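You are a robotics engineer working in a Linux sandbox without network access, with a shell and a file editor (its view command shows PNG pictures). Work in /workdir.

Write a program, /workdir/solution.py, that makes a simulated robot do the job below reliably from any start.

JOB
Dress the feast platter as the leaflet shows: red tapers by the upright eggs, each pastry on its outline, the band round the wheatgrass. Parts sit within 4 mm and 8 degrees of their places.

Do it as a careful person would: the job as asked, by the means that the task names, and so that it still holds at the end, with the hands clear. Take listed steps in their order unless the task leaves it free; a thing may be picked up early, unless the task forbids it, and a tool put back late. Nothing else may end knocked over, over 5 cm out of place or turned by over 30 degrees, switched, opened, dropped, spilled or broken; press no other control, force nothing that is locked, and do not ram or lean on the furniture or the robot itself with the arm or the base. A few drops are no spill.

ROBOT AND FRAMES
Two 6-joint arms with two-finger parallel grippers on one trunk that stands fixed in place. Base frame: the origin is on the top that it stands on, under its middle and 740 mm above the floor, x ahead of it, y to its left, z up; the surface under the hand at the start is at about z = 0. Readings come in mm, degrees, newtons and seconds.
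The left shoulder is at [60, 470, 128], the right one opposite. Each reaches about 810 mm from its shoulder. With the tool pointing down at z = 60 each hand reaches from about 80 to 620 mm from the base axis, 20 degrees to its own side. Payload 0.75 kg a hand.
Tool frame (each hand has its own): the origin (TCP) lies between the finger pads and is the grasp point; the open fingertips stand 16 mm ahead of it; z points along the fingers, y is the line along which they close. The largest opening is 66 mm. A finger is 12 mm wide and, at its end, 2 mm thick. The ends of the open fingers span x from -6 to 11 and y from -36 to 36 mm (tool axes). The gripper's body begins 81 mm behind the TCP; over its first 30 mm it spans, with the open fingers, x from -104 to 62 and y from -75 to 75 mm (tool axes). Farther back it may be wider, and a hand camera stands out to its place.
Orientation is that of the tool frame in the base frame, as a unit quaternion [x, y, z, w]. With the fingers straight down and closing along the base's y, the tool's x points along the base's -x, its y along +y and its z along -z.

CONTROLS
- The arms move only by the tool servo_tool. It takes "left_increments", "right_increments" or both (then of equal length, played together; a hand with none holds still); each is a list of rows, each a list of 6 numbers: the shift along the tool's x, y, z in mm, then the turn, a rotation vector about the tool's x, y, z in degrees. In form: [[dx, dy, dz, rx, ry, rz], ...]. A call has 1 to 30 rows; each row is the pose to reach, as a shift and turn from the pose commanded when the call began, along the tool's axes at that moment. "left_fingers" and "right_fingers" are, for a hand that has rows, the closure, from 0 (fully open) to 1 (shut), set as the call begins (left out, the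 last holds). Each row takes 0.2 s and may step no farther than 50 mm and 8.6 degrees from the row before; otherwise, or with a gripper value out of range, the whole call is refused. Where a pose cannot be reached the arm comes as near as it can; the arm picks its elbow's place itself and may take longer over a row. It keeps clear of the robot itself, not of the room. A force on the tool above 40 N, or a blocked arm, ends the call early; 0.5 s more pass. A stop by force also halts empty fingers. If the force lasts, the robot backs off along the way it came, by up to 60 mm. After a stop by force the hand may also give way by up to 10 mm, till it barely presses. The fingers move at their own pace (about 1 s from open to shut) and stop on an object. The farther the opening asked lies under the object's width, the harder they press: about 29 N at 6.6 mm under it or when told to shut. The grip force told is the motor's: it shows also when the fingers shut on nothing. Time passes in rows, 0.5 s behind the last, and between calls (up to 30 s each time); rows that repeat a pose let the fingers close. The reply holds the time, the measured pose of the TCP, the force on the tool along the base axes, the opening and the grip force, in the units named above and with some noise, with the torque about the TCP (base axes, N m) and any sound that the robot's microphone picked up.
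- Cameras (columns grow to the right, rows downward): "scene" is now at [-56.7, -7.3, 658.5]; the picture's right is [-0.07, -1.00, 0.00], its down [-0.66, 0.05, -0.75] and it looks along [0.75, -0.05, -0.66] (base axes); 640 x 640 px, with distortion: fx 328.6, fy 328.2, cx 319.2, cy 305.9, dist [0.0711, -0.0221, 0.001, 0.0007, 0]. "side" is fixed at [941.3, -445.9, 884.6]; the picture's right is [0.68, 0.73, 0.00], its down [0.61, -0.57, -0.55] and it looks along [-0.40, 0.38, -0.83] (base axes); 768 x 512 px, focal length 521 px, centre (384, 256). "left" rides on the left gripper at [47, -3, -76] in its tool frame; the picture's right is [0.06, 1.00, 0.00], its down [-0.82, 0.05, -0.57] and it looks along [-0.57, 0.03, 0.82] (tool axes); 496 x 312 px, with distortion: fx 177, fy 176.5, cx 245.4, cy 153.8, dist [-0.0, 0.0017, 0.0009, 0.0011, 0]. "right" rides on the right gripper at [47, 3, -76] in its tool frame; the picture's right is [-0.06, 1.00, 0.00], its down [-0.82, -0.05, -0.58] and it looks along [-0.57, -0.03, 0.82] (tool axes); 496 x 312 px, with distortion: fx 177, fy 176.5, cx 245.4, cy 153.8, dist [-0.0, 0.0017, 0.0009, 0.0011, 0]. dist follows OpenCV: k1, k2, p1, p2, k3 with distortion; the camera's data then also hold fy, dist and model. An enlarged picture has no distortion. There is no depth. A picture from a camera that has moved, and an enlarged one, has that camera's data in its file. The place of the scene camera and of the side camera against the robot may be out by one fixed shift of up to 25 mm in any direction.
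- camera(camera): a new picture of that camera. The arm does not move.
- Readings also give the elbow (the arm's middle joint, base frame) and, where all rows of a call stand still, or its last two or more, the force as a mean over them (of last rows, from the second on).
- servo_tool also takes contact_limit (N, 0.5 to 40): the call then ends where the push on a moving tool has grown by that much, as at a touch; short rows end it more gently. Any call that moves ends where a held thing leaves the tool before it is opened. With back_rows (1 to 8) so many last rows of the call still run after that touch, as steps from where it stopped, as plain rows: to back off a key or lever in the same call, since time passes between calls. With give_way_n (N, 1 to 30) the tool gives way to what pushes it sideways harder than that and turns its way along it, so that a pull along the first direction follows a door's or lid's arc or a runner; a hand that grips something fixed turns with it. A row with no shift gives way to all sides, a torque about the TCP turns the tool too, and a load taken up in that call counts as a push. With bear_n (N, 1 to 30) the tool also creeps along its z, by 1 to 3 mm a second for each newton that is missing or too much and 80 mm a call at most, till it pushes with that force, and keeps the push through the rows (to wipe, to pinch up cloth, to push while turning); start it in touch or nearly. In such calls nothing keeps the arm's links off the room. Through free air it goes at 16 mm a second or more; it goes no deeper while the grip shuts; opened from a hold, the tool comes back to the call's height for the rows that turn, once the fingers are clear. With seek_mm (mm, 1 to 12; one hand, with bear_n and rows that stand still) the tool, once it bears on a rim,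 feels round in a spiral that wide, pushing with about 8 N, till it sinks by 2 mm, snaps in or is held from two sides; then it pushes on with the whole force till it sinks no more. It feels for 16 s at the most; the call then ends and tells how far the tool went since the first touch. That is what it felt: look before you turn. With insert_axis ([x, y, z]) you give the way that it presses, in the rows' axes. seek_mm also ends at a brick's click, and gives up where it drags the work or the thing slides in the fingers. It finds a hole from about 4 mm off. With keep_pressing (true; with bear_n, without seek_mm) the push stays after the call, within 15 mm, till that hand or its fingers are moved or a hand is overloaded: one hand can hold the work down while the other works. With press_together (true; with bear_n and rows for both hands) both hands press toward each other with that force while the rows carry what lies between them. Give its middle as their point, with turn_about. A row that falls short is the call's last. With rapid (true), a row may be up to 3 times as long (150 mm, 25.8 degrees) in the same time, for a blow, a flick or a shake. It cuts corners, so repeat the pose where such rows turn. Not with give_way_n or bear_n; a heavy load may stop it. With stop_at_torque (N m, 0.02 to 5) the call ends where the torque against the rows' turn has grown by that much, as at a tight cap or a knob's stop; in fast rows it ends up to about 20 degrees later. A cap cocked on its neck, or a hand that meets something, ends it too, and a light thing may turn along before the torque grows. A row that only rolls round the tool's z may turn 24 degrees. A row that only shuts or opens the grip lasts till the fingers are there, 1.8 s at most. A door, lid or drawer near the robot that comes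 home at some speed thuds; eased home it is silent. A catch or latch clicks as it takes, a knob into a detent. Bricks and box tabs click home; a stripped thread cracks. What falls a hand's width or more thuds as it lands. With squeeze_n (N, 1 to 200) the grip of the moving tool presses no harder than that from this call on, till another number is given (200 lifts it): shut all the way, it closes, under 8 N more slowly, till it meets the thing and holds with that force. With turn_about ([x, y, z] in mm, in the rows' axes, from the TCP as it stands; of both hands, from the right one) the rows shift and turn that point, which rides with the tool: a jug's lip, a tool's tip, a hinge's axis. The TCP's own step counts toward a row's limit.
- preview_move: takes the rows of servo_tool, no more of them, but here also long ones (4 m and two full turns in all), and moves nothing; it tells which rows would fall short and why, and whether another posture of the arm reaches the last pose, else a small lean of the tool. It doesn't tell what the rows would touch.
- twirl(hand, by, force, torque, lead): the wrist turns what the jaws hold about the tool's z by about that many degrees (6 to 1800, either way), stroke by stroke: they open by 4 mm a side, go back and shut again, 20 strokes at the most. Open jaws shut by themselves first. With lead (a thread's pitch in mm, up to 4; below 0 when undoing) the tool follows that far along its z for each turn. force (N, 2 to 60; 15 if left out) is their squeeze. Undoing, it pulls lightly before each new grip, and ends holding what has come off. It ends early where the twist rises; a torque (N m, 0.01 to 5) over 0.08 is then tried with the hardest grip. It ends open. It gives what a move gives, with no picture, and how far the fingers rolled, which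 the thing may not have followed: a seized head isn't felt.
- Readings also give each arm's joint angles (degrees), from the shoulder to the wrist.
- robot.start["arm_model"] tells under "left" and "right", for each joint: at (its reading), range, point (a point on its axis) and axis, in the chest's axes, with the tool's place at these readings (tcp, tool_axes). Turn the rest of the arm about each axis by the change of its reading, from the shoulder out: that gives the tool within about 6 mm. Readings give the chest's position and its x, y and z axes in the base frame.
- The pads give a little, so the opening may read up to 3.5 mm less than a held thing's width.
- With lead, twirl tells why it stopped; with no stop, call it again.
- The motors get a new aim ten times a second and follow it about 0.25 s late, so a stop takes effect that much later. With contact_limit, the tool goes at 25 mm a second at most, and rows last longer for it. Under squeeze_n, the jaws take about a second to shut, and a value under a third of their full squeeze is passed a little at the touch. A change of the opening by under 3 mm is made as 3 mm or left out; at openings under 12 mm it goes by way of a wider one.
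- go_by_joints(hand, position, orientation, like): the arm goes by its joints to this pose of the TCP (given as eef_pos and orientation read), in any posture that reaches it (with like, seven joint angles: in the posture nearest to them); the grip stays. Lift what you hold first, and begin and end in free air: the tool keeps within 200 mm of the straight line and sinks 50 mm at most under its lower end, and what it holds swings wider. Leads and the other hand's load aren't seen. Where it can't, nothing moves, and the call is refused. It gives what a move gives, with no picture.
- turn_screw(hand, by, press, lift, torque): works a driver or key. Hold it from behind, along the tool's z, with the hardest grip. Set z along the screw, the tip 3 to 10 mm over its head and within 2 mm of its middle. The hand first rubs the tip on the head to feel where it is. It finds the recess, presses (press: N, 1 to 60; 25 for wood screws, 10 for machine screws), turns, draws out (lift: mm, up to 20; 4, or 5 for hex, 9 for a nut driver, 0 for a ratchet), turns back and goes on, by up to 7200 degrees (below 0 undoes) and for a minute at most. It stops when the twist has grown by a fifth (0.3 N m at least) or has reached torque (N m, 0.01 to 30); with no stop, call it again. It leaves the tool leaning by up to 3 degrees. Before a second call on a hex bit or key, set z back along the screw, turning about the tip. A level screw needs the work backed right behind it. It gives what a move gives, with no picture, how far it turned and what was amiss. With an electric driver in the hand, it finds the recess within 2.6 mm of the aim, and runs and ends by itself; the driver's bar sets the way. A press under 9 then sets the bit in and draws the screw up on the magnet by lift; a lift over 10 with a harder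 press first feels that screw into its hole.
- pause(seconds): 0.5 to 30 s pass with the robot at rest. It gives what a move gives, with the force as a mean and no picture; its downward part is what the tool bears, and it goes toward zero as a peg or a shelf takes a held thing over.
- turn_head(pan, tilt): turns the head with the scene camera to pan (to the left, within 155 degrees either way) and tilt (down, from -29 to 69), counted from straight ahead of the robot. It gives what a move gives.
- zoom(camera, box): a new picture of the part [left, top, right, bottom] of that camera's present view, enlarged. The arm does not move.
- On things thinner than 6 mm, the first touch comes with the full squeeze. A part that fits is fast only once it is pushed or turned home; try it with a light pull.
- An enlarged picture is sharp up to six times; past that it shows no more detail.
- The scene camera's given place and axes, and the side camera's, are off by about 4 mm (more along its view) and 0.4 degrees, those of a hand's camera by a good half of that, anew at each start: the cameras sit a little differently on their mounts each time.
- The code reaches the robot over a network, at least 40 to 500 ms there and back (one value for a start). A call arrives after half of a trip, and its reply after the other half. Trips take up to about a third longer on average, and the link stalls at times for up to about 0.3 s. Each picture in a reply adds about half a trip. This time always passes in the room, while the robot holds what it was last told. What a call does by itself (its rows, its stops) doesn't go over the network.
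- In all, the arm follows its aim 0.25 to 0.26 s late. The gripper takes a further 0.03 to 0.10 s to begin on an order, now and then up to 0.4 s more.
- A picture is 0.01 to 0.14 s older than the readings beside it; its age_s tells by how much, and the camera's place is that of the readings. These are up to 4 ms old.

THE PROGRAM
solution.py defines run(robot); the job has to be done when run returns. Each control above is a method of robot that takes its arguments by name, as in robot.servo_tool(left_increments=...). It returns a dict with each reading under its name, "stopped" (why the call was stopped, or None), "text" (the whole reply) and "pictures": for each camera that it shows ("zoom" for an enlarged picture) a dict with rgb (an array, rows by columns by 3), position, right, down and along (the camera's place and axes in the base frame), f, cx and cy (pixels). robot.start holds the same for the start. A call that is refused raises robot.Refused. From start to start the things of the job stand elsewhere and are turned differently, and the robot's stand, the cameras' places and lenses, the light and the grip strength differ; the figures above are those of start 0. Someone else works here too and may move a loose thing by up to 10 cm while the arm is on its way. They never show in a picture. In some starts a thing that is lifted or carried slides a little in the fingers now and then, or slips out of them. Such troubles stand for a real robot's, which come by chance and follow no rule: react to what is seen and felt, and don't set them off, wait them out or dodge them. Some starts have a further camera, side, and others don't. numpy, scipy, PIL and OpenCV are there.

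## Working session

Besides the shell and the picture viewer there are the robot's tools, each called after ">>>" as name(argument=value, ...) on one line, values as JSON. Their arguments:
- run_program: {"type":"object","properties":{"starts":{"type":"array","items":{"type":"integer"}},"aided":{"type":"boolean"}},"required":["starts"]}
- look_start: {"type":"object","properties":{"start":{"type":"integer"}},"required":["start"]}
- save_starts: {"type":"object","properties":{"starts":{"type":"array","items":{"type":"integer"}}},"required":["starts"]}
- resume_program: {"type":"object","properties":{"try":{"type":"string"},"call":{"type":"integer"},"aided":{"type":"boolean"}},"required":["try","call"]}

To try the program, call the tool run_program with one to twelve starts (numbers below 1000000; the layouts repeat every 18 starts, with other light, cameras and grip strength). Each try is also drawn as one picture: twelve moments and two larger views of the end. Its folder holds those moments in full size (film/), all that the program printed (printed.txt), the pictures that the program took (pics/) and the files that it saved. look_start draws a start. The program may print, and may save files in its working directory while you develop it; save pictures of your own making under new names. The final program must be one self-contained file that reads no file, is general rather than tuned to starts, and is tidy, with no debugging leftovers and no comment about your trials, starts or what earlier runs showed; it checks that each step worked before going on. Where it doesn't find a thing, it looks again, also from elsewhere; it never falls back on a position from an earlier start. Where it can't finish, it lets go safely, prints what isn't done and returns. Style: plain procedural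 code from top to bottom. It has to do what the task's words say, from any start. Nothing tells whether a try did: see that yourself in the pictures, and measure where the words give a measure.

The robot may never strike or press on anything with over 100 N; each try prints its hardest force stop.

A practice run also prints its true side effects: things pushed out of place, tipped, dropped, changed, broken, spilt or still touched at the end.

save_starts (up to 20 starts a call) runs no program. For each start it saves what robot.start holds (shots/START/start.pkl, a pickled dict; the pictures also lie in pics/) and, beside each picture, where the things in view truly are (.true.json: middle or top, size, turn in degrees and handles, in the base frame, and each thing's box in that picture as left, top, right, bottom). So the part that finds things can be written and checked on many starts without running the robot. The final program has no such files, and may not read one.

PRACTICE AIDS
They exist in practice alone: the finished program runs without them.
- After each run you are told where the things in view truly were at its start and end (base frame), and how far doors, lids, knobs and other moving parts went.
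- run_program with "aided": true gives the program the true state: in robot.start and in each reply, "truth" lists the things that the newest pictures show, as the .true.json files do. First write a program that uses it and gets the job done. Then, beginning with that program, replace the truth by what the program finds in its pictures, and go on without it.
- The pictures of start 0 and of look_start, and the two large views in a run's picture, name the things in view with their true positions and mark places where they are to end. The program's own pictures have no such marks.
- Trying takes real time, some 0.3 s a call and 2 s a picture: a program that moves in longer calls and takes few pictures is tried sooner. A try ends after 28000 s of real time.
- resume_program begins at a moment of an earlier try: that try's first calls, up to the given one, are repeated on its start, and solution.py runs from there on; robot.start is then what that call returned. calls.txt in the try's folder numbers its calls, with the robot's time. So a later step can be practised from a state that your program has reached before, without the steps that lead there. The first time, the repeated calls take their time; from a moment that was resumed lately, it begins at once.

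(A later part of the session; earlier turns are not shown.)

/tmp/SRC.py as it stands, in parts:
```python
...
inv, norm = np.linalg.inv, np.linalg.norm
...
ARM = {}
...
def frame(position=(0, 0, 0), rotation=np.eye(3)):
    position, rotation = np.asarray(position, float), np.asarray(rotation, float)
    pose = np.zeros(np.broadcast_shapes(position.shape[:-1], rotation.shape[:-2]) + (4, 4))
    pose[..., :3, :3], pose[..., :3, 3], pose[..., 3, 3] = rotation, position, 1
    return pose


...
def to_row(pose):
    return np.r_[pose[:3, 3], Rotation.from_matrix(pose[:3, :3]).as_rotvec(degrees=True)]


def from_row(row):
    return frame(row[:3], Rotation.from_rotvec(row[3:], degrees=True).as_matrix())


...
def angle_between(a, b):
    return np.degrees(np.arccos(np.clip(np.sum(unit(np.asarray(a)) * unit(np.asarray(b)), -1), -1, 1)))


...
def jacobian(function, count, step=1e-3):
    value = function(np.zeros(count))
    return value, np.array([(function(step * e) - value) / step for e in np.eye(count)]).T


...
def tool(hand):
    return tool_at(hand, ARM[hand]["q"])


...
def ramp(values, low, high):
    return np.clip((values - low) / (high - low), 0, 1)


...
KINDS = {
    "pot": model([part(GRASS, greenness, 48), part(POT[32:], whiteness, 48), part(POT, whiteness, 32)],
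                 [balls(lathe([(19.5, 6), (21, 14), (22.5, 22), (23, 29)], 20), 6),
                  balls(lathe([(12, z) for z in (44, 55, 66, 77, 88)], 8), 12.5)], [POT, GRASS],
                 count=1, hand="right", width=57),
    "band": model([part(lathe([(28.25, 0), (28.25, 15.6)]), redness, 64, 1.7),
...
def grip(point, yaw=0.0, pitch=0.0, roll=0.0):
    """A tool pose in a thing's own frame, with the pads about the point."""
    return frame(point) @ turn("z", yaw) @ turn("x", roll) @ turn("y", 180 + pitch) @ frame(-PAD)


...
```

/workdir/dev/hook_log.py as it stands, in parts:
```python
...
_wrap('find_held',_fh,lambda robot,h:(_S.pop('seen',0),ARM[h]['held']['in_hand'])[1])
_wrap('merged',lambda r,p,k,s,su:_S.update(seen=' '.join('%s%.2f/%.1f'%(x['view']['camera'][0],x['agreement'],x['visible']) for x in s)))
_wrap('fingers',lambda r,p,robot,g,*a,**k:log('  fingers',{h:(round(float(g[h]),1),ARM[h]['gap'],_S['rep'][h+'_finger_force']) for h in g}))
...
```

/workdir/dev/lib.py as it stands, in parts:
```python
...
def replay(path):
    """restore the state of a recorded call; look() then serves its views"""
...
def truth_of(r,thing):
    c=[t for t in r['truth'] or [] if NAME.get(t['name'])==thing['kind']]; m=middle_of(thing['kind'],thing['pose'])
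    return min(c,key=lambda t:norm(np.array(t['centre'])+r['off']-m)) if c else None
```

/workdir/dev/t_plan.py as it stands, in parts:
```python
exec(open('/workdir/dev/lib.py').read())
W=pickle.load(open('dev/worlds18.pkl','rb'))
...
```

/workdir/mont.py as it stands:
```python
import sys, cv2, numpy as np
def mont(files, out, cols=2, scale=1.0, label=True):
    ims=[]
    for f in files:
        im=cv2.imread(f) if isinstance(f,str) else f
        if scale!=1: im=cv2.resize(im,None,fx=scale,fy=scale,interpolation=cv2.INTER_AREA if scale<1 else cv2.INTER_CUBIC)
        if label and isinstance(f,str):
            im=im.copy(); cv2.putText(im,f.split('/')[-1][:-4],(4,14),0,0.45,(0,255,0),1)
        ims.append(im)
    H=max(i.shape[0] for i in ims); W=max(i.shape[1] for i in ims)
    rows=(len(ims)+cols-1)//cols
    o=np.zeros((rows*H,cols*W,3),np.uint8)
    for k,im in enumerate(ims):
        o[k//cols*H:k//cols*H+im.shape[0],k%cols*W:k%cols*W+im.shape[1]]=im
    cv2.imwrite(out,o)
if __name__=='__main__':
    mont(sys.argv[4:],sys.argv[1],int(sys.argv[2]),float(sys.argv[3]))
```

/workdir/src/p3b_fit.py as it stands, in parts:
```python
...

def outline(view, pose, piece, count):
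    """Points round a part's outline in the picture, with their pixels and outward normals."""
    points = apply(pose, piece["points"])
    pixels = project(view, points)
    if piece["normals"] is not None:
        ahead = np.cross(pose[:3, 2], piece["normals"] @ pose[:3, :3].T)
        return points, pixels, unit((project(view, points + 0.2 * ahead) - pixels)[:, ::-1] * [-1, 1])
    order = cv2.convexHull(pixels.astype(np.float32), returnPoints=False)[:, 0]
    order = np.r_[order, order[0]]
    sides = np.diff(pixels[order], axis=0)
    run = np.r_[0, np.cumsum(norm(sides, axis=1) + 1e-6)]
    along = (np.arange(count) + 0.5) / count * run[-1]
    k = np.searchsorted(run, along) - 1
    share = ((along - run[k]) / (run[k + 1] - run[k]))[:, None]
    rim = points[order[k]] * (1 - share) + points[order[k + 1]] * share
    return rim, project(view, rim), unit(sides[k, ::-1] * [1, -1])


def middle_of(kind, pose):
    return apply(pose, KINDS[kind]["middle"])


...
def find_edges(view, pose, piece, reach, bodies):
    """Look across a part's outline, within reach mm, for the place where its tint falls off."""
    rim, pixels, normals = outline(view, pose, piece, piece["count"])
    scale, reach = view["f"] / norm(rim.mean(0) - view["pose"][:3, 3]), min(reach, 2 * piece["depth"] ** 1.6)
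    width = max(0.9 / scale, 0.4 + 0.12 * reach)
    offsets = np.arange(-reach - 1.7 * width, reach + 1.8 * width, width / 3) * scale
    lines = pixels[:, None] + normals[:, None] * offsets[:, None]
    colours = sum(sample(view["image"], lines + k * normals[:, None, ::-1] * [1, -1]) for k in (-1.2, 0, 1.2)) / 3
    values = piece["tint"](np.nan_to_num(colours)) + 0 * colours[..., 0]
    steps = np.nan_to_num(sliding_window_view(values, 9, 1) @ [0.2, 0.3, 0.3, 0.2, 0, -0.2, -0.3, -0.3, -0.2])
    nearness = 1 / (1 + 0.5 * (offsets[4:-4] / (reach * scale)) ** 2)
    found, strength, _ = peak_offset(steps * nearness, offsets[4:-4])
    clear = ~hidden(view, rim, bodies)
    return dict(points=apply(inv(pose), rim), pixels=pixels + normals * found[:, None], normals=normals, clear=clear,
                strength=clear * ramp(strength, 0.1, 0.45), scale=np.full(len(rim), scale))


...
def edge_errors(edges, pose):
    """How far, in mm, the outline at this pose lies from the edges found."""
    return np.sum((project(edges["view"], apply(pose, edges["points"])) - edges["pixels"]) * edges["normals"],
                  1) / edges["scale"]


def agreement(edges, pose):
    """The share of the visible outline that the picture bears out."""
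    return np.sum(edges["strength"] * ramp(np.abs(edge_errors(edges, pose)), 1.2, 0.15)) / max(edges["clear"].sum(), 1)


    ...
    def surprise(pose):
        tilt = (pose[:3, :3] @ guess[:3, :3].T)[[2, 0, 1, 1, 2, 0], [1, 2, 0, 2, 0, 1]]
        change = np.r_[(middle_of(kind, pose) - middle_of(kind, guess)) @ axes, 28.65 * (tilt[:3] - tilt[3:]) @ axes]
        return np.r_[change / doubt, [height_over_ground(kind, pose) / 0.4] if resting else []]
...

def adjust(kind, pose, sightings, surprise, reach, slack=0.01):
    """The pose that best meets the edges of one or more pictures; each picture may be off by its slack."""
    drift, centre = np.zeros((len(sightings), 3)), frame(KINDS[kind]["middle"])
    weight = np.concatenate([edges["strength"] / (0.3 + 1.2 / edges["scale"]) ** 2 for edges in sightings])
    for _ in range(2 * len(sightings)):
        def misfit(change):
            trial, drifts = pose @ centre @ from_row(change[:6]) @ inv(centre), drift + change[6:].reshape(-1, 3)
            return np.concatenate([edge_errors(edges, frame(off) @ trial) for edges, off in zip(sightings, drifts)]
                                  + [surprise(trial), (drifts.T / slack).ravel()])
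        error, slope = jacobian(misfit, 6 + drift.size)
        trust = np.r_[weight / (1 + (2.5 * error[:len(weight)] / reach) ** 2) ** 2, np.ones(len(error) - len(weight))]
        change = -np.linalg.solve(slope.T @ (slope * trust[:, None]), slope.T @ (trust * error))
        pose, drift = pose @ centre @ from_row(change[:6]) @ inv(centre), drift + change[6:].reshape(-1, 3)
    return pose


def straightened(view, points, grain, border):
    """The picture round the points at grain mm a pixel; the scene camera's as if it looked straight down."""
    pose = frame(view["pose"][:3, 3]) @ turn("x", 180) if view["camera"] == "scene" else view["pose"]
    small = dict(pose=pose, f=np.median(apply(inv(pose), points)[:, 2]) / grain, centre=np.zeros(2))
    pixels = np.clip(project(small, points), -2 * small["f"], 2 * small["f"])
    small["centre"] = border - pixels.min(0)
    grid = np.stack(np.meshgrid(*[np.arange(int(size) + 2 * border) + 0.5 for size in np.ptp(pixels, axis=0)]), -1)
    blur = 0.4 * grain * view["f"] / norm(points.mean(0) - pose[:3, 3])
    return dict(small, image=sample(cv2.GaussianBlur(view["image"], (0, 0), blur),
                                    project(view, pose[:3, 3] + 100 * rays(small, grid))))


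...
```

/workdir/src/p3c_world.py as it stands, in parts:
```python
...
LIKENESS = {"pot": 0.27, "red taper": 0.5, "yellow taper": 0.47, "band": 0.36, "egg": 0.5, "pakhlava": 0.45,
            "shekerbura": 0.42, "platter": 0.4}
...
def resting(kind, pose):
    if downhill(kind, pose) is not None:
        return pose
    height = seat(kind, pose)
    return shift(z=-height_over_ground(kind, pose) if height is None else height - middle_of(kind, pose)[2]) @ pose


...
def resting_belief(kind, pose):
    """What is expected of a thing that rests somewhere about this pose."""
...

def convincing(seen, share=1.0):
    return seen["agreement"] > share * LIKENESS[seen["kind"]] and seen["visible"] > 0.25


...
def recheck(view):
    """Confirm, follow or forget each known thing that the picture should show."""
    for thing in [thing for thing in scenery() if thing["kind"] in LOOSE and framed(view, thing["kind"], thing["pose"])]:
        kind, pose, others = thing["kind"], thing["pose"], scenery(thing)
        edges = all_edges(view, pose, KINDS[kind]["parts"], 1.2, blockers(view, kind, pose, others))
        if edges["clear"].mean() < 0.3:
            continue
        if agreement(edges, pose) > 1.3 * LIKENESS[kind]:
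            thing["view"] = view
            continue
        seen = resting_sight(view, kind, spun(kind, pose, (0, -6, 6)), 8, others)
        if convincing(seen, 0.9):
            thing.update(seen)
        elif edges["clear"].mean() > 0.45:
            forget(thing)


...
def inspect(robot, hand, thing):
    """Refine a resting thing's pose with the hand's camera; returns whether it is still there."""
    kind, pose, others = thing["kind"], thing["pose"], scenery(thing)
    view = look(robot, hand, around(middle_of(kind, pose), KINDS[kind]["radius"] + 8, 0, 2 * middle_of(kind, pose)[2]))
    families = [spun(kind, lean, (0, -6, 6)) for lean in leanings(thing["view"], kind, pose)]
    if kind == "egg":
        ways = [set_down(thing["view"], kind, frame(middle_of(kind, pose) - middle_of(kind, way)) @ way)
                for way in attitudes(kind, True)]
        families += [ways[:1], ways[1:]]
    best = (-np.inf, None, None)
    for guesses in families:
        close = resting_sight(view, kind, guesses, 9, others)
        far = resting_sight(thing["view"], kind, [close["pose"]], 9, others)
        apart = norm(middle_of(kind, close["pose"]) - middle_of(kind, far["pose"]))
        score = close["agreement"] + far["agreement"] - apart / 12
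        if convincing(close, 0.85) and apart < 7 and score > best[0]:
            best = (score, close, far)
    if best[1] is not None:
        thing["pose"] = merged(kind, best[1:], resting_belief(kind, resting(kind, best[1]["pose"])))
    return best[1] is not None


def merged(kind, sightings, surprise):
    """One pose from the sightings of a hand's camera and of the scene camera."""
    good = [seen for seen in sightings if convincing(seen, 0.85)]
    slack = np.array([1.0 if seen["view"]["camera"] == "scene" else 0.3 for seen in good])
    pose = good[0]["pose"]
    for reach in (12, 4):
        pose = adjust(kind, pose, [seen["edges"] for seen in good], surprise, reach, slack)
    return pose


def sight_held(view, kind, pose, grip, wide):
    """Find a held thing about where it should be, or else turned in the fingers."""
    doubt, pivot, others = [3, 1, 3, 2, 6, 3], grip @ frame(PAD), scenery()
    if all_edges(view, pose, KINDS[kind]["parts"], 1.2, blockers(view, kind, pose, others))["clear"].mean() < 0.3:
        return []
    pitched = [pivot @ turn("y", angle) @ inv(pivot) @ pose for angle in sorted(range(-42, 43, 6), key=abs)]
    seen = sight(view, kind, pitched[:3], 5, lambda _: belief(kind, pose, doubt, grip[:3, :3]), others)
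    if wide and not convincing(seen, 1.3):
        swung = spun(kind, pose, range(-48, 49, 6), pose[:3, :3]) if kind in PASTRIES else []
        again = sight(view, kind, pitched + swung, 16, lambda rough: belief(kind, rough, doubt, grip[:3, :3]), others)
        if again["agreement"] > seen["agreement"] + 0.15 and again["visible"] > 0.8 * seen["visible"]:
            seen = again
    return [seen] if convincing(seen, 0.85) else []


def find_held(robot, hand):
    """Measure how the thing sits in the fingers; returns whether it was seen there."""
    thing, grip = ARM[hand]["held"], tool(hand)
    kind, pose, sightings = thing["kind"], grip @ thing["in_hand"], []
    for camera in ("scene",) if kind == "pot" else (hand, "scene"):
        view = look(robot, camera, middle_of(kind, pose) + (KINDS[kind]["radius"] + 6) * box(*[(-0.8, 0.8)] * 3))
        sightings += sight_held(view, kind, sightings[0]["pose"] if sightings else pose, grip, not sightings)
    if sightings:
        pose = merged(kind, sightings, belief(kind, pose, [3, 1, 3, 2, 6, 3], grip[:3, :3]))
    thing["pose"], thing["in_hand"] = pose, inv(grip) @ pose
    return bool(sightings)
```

View /tmp/m.png

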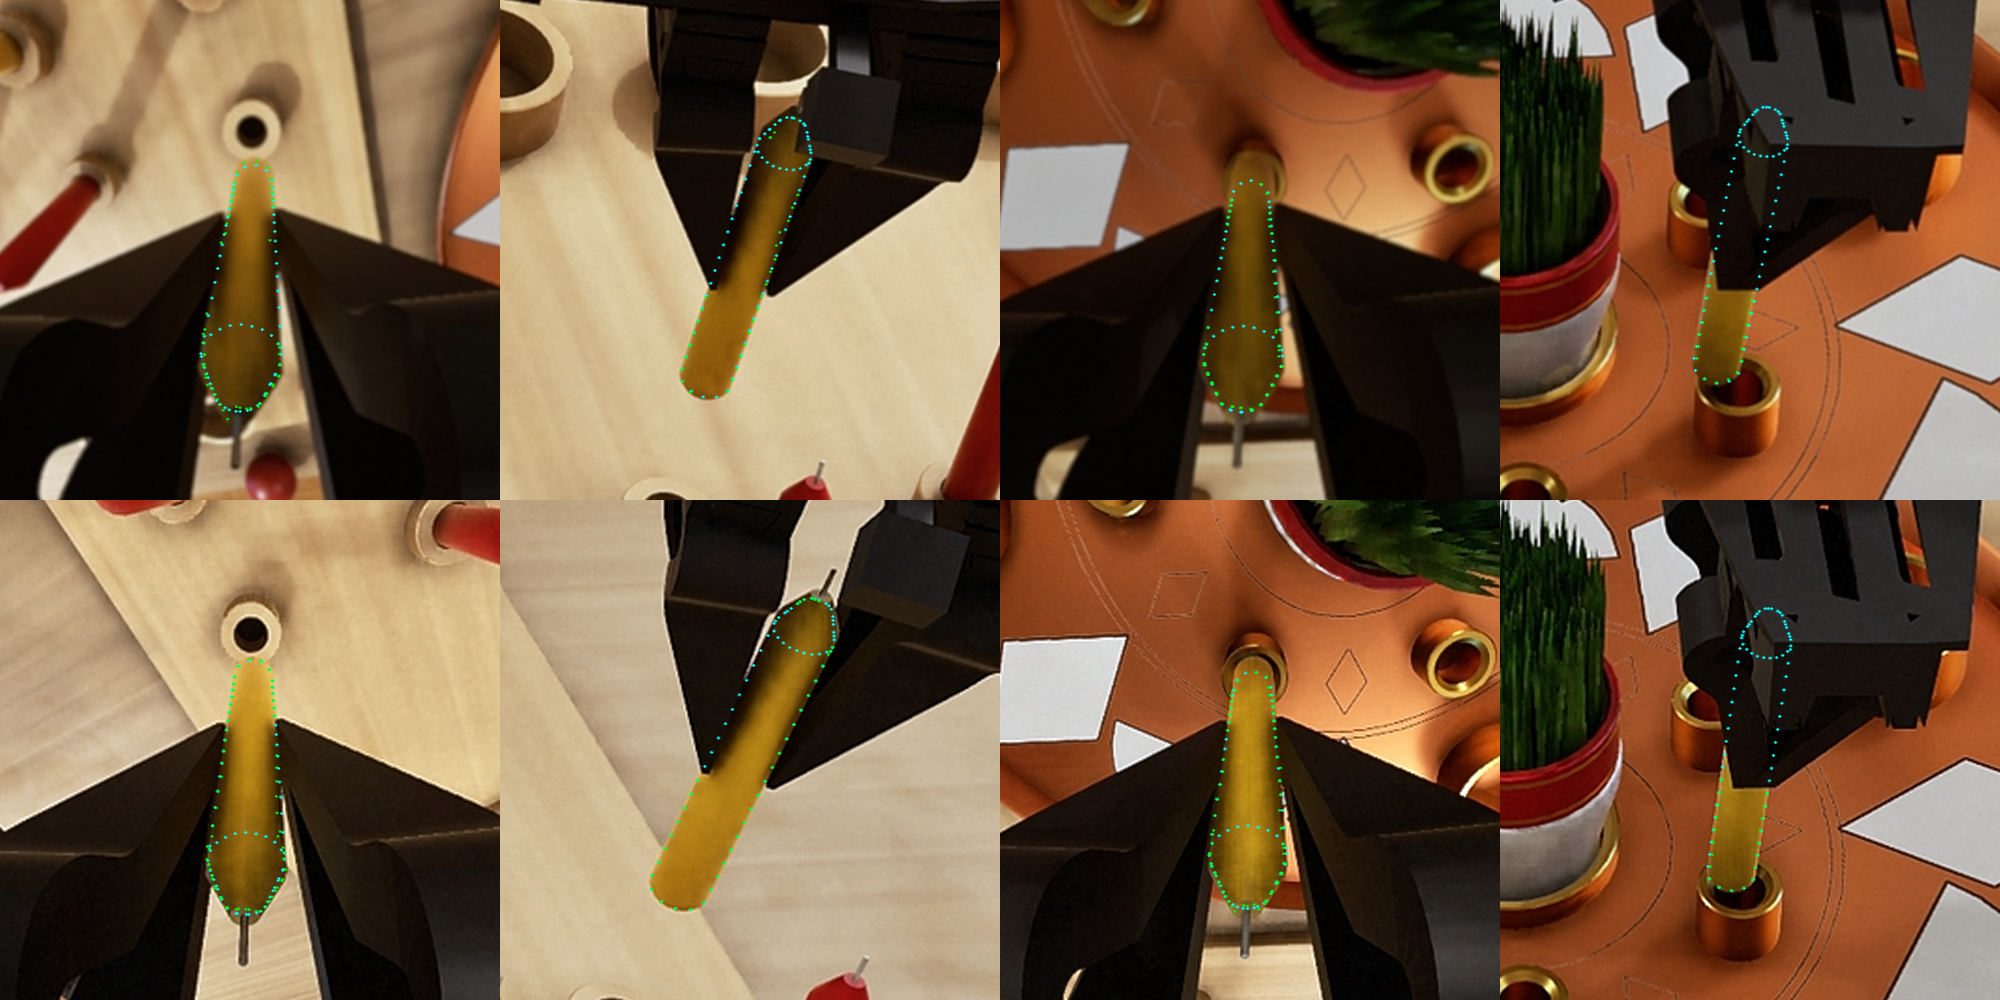

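```bash
cd /workdir; cat > dev/ed.py <<'EOF'
def sub(p,a,b):
    p='/workdir/'+p; s=open(p).read(); assert s.count(a)==1,(p,s.count(a),a); open(p,'w').write(s.replace(a,b))
def between(p,a,b,new):
    p='/workdir/'+p; s=open(p).read(); i=s.index(a); j=s.index(b,i) if b else len(s); open(p,'w').write(s[:i]+new+s[j:])
EOF
python3 - <<'EOF'
exec(open('/workdir/dev/ed.py').read())
sub('src/p3b_fit.py','''    steps = np.nan_to_num(sliding_window_view(values, 9, 1) @ [0.2, 0.3, 0.3, 0.2, 0, -0.2, -0.3, -0.3, -0.2])
''','''    steps, contrast = (np.nan_to_num(sliding_window_view(row, 9, 1) @ STEP) for row in (values, colours))
    steps *= ramp(norm(contrast, axis=-1), 4, 14)
''')
sub('src/p3b_fit.py','''def outline(''','''STEP = np.array([0.2, 0.3, 0.3, 0.2, 0, -0.2, -0.3, -0.3, -0.2])


def outline(''')
between('src/p3b_fit.py','def adjust(','def straightened','''def adjust(kind, pose, sightings, surprise, reach, slack=(0.01,)):
    """The pose that best meets the edges of one or more pictures.

    Each picture may be shifted by its slack, and may show the thing a little stouter or thinner.
    """
    drift, centre = np.zeros((len(sightings), 4)), frame(KINDS[kind]["middle"])
    spread = np.c_[slack, slack, slack, np.full(len(slack), 0.4)]
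    weight = np.concatenate([edges["strength"] / (0.3 + 1.2 / edges["scale"]) ** 2 for edges in sightings])
    for _ in range(2 * len(sightings)):
        def misfit(change):
            trial, drifts = pose @ centre @ from_row(change[:6]) @ inv(centre), drift + change[6:].reshape(-1, 4)
            errors = [edge_errors(edges, frame(off[:3]) @ trial) + off[3] for edges, off in zip(sightings, drifts)]
            return np.concatenate(errors + [surprise(trial), (drifts / spread).ravel()])
        error, slope = jacobian(misfit, 6 + drift.size)
        trust = np.r_[weight / (1 + (2.5 * error[:len(weight)] / reach) ** 2) ** 2, np.ones(len(error) - len(weight))]
        change = -np.linalg.solve(slope.T @ (slope * trust[:, None]), slope.T @ (trust * error))
        pose, drift = pose @ centre @ from_row(change[:6]) @ inv(centre), drift + change[6:].reshape(-1, 4)
    return pose


''')
between('src/p3c_world.py','def merged(','def sight_held','''def merged(kind, sightings, surprise, trusted):
    """One pose from the sightings of a hand's camera and of the scene camera, true to the trusted one."""
    slack = [0.25 if seen["view"]["camera"] == trusted else 0.8 for seen in sightings]
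    pose = sightings[0]["pose"]
    for reach in (12, 4, 2):
        pose = adjust(kind, pose, [seen["edges"] for seen in sightings], surprise, reach, slack)
    return pose


''')
sub('src/p3c_world.py','''merged(kind, best[1:], resting_belief(kind, resting(kind, best[1]["pose"])))''','''merged(kind, [seen for seen in best[1:] if convincing(seen, 0.85)],
                               resting_belief(kind, resting(kind, best[1]["pose"])), hand)''')
sub('src/p3c_world.py','''[3, 1, 3, 2, 6, 3], grip[:3, :3]))
    thing''','''[3, 1, 3, 2, 6, 3], grip[:3, :3]), "scene")
    thing''')
sub('src/p3c_world.py','''["clear"].mean() < 0.3:
        return []''','''["clear"].mean() < 0.17:
        return []''')
sub('src/p3c_world.py','''def convincing(seen, share=1.0):
    return seen["agreement"] > share * LIKENESS[seen["kind"]] and seen["visible"] > 0.25''','''def convincing(seen, share=1.0, visible=0.25):
    return seen["agreement"] > share * LIKENESS[seen["kind"]] and seen["visible"] > visible''')
sub('src/p3c_world.py','''if wide and not convincing(seen, 1.3):''','''if wide and seen["visible"] > 0.45 and not convincing(seen, 1.3):''')
sub('src/p3c_world.py','''return [seen] if convincing(seen, 0.85) else []''','''return [seen] if convincing(seen, 0.85, 0.15) else []''')
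sub('dev/hook_log.py',"lambda r,p,k,s,su:","lambda r,p,k,s,*a:")
EOF
cat > dev/t_held.py <<'EOF'
exec(open('/workdir/dev/lib.py').read())
_m=merged; info=['']
def merged(k,s,*a):
    info[0]=' '.join('%s%.2f/%.1f'%(x['view']['camera'][0],x['agreement'],x['visible']) for x in s); return _m(k,s,*a)
for run in sys.argv[1:]:
    last=None
    for p in sorted(glob.glob('runs/%s/rec*'%run)):
        if 'inspect' in p: last=None
        if 'held' not in p: continue
        r=replay(p); h=r['args'][0]; t=ARM[h]['held']
        if last is not None: t['in_hand']=last
        else: first=t['in_hand']; n=0
        n+=1
        if n>7: continue
        t['pose']=tool(h)@t['in_hand']; info[0]=''; find_held(None,h); last=t['in_hand']; tr=truth_of(r,t); k=t['kind']
        print(p[-23:-14],k,info[0],'since pick',middle_of(k,last)-middle_of(k,first),to_row(last@inv(first))[3:],'' if tr is None else ('err',middle_of(k,t['pose'])-tr['centre']-r['off'],round(angle_between(t['pose'][:3,2],[0,0,1])),tr['tilt']))
EOF
python3 dev/t_held.py 012_start0 012_start1 | sed 's/array//g' | grep -v pot
```

```text
0/rec0114 band r0.64/0.9 s0.49/0.5 since pick [-1.07 -0.79  0.32] [ 0.59 -3.92 -0.33] ('err', ([ 2.63, -0.48, -0.68]), 4, 0)
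0/rec0118 band r0.62/0.9 s0.40/0.9 since pick [-0.07 -0.24 -0.33] [ 0.99 -3.09  0.15] ('err', ([ 3.3 ,  0.35, -0.91]), 1, 3)
0/rec0122 band r0.60/0.9 s0.44/0.9 since pick [ 0.17  0.12 -0.74] [ 1.21 -2.11  2.08] ('err', ([ 2.87, -0.18,  0.21]), 1, 3)
0/rec0127 band r0.65/0.9 s0.47/0.9 since pick [ 0.36  0.2  -0.68] [ 1.53 -2.03  2.76] ('err', ([2.27, 0.08, 0.15]), 0, 2)
0/rec0143 band r0.57/1.0 s0.41/0.7 since pick [-1.53 -0.13 -0.67] [ 1.26 -3.98 -1.  ] ('err', ([ 3.41, -0.78,  0.45]), 4, 0)
0/rec0148 band r0.55/1.0 s0.53/0.6 since pick [1.18 0.18 0.41] [ 0.64 -2.38 -0.12] ('err', ([-0.16,  0.15, -1.1 ]), 1, 3)
0/rec0152 band r0.61/1.0 s0.59/0.5 since pick [ 0.57  0.23 -0.01] [ 0.83 -1.82  1.39] ('err', ([-0.12, -0.07, -1.66]), 2, 1)
0/rec0156 band r0.66/0.6 s0.65/0.4 since pick [ 0.69  0.51 -0.27] [ 0.62 -2.23  2.42] ('err', ([-0.6 ,  0.5 , -0.62]), 1, 0)
0/rec0174 yellow taper r0.47/0.9 s0.52/0.5 since pick [1.06 0.08 0.88] [-0.96 -0.87 -0.01] ('err', ([ 0.92, -0.6 , -2.93]), 3, 1)
0/rec0178 yellow taper r0.55/1.0 s0.80/0.3 since pick [ 1.24  0.1  -0.05] [-0.89  0.5  -0.08] ('err', ([ 0.52,  0.08, -2.18]), 3, 4)
0/rec0183 yellow taper r0.47/0.9 s0.63/0.3 since pick [1.18 0.31 0.24] [-1.6   0.76 -0.11] ('err', ([ 1.11,  0.13, -1.95]), 4, 5)
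0/rec0187 yellow taper r0.45/0.9 s0.66/0.3 since pick [0.98 0.4  0.38] [-1.26  0.98 -0.23] ('err', ([ 0.92,  0.4 , -2.46]), 6, 6)
0/rec0191 yellow taper r0.49/0.9 s0.67/0.3 since pick [1.07 0.32 0.13] [-0.66  0.84 -0.6 ] ('err', ([ 0.86, -0.17, -2.13]), 8, 9)
0/rec0195 yellow taper r0.59/1.0 s0.77/0.3 since pick [ 1.55  0.12 -0.71] [-0.29  0.24 -0.86] ('err', ([-0.03,  0.36, -1.58]), 6, 7)
0/rec0201 yellow taper r0.49/0.9 s0.65/0.3 since pick [1.31 0.2  0.37] [-1.34  0.59 -0.88] ('err', ([ 0.41, -0.41, -2.25]), 5, 5)
0/rec0273 red taper r0.55/1.0 s0.69/0.8 since pick [ 1.78  0.15 -0.88] [-0.63  1.24 -0.77] ('err', ([ 1.41, -0.6 , -1.62]), 2, 0)
0/rec0278 red taper r0.52/1.0 s0.62/0.3 since pick [ 2.31 -0.37 -0.84] [-0.42  1.95 -0.64] ('err', ([ 0.71,  0.35, -1.03]), 1, 1)
0/rec0283 red taper s0.78/0.3 since pick [ 0.89 -0.43  0.03] [ 0.25  0.36 -0.44] ('err', ([-0.65,  0.18, -1.58]), 1, 2)
0/rec0291 red taper s0.76/0.3 since pick [ 1.6  -0.28 -0.73] [-0.39  1.52 -0.72] ('err', ([ 0.05, -0.63, -1.19]), 0, 1)
0/rec0299 red taper s0.78/0.3 since pick [ 1.15 -0.28 -0.54] [-0.28  0.92 -0.72] ('err', ([-0.41, -0.17, -1.4 ]), 1, 1)
0/rec0303 red taper s0.74/0.3 since pick [ 0.73 -0.36 -0.19] [ 0.53  2.11 -0.47] ('err', ([-0.77,  0.01, -1.98]), 3, 2)
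0/rec0311 red taper s0.67/0.2 since pick [ 1.05 -0.45 -0.14] [ 0.18  1.04 -0.59] ('err', ([-0.54,  0.41, -1.94]), 3, 5)
1/rec0100 band r0.72/1.0 s0.56/0.9 since pick [ 0.95  0.46 -0.95] [-0.17 -3.66 -0.03] ('err', ([ 0.08, -0.19, -1.41]), 2, 1)
1/rec0105 band r0.71/1.0 s0.64/0.3 since pick [ 1.48  0.09 -0.66] [ 0.55 -1.2   0.03] ('err', ([-0.22,  0.09,  0.46]), 1, 2)
1/rec0113 band r0.69/1.0 s0.64/0.3 since pick [ 1.37  0.07 -0.68] [ 0.47 -0.87 -0.45] ('err', ([0.43, 0.13, 1.02]), 0, 1)
1/rec0118 band r0.71/1.0 s0.62/0.3 since pick [ 1.46  0.02 -0.8 ] [ 0.57 -1.11 -1.09] ('err', ([-0.29,  0.44,  0.77]), 0, 1)
1/rec0121 band s0.70/0.2 since pick [-0.73 -0.04 -0.12] [ 1.03 -4.25 -0.41] ('err', ([-2.15,  0.34, -1.03]), 3, 0)
1/rec0144 yellow taper r0.74/1.0 s0.85/0.6 since pick [0.3  0.56 1.21] [-0.03 -0.36 -0.09] ('err', ([ 0.57,  0.29, -2.68]), 1, 1)
1/rec0148 yellow taper r0.75/1.0 s0.87/0.3 since pick [ 1.02  0.13 -0.92] [0.31 0.45 0.02] ('err', ([ 0.46,  0.05, -1.78]), 1, 2)
1/rec0152 yellow taper r0.74/1.0 s0.84/0.3 since pick [ 1.23  0.1  -1.02] [ 0.22 -0.1   0.16] ('err', ([-0.28,  1.05, -2.22]), 2, 3)
1/rec0155 yellow taper r0.75/0.9 s0.84/0.3 since pick [ 1.43 -0.2  -0.99] [ 0.59 -0.08  0.28] ('err', ([ 0.27,  0.94, -1.77]), 4, 5)
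1/rec0158 yellow taper r0.80/1.0 s0.85/0.3 since pick [ 1.43 -0.07 -1.31] [ 0.55 -0.49  0.34] ('err', ([-0.57,  0.57, -1.54]), 3, 5)
1/rec0162 yellow taper r0.78/1.0 s0.87/0.3 since pick [ 1.33 -0.07 -1.69] [ 0.49 -0.11  0.22] ('err', ([-0.15,  1.14, -1.2 ]), 4, 5)
1/rec0170 yellow taper r0.76/1.0 s0.83/0.3 since pick [ 1.33 -0.08 -1.31] [ 0.41 -0.29  0.28] ('err', ([-0.12,  1.25, -1.3 ]), 1, 2)
```

```bash
cd /workdir && wc -l src/*.py dev/*.py && cat build.sh
```

```text
   283 src/p1_base.py
   194 src/p2_see.py
   156 src/p3a_models.py
   183 src/p3b_fit.py
   318 src/p3c_world.py
   150 src/p4_move.py
    83 src/p5_calib.py
   184 src/p6_plan.py
   254 src/p7_act.py
    54 dev/base.py
    44 dev/collect1.py
     4 dev/ed.py
    39 dev/errfit.py
    33 dev/expA.py
    19 dev/expB.py
    17 dev/expC.py
    38 dev/hook_collect.py
    94 dev/hook_log.py
    16 dev/hook_settle.py
     1 dev/hook_short.py
    13 dev/hook_survey.py
    61 dev/lib.py
    15 dev/plot.py
    40 dev/shape.py
    16 dev/t_held.py
    28 dev/t_inspect.py
    29 dev/t_plan.py
    26 dev/t_search.py
    80 dev/viz.py
  2472 total
#!/bin/sh
# build.sh [hook ...]: solution.py = src/p*.py + hooks
cd /workdir; cat src/p*.py > solution.py; for h in "$@"; do cat dev/$h.py >> solution.py; done; python3 -m py_compile solution.py && wc -l solution.py
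```

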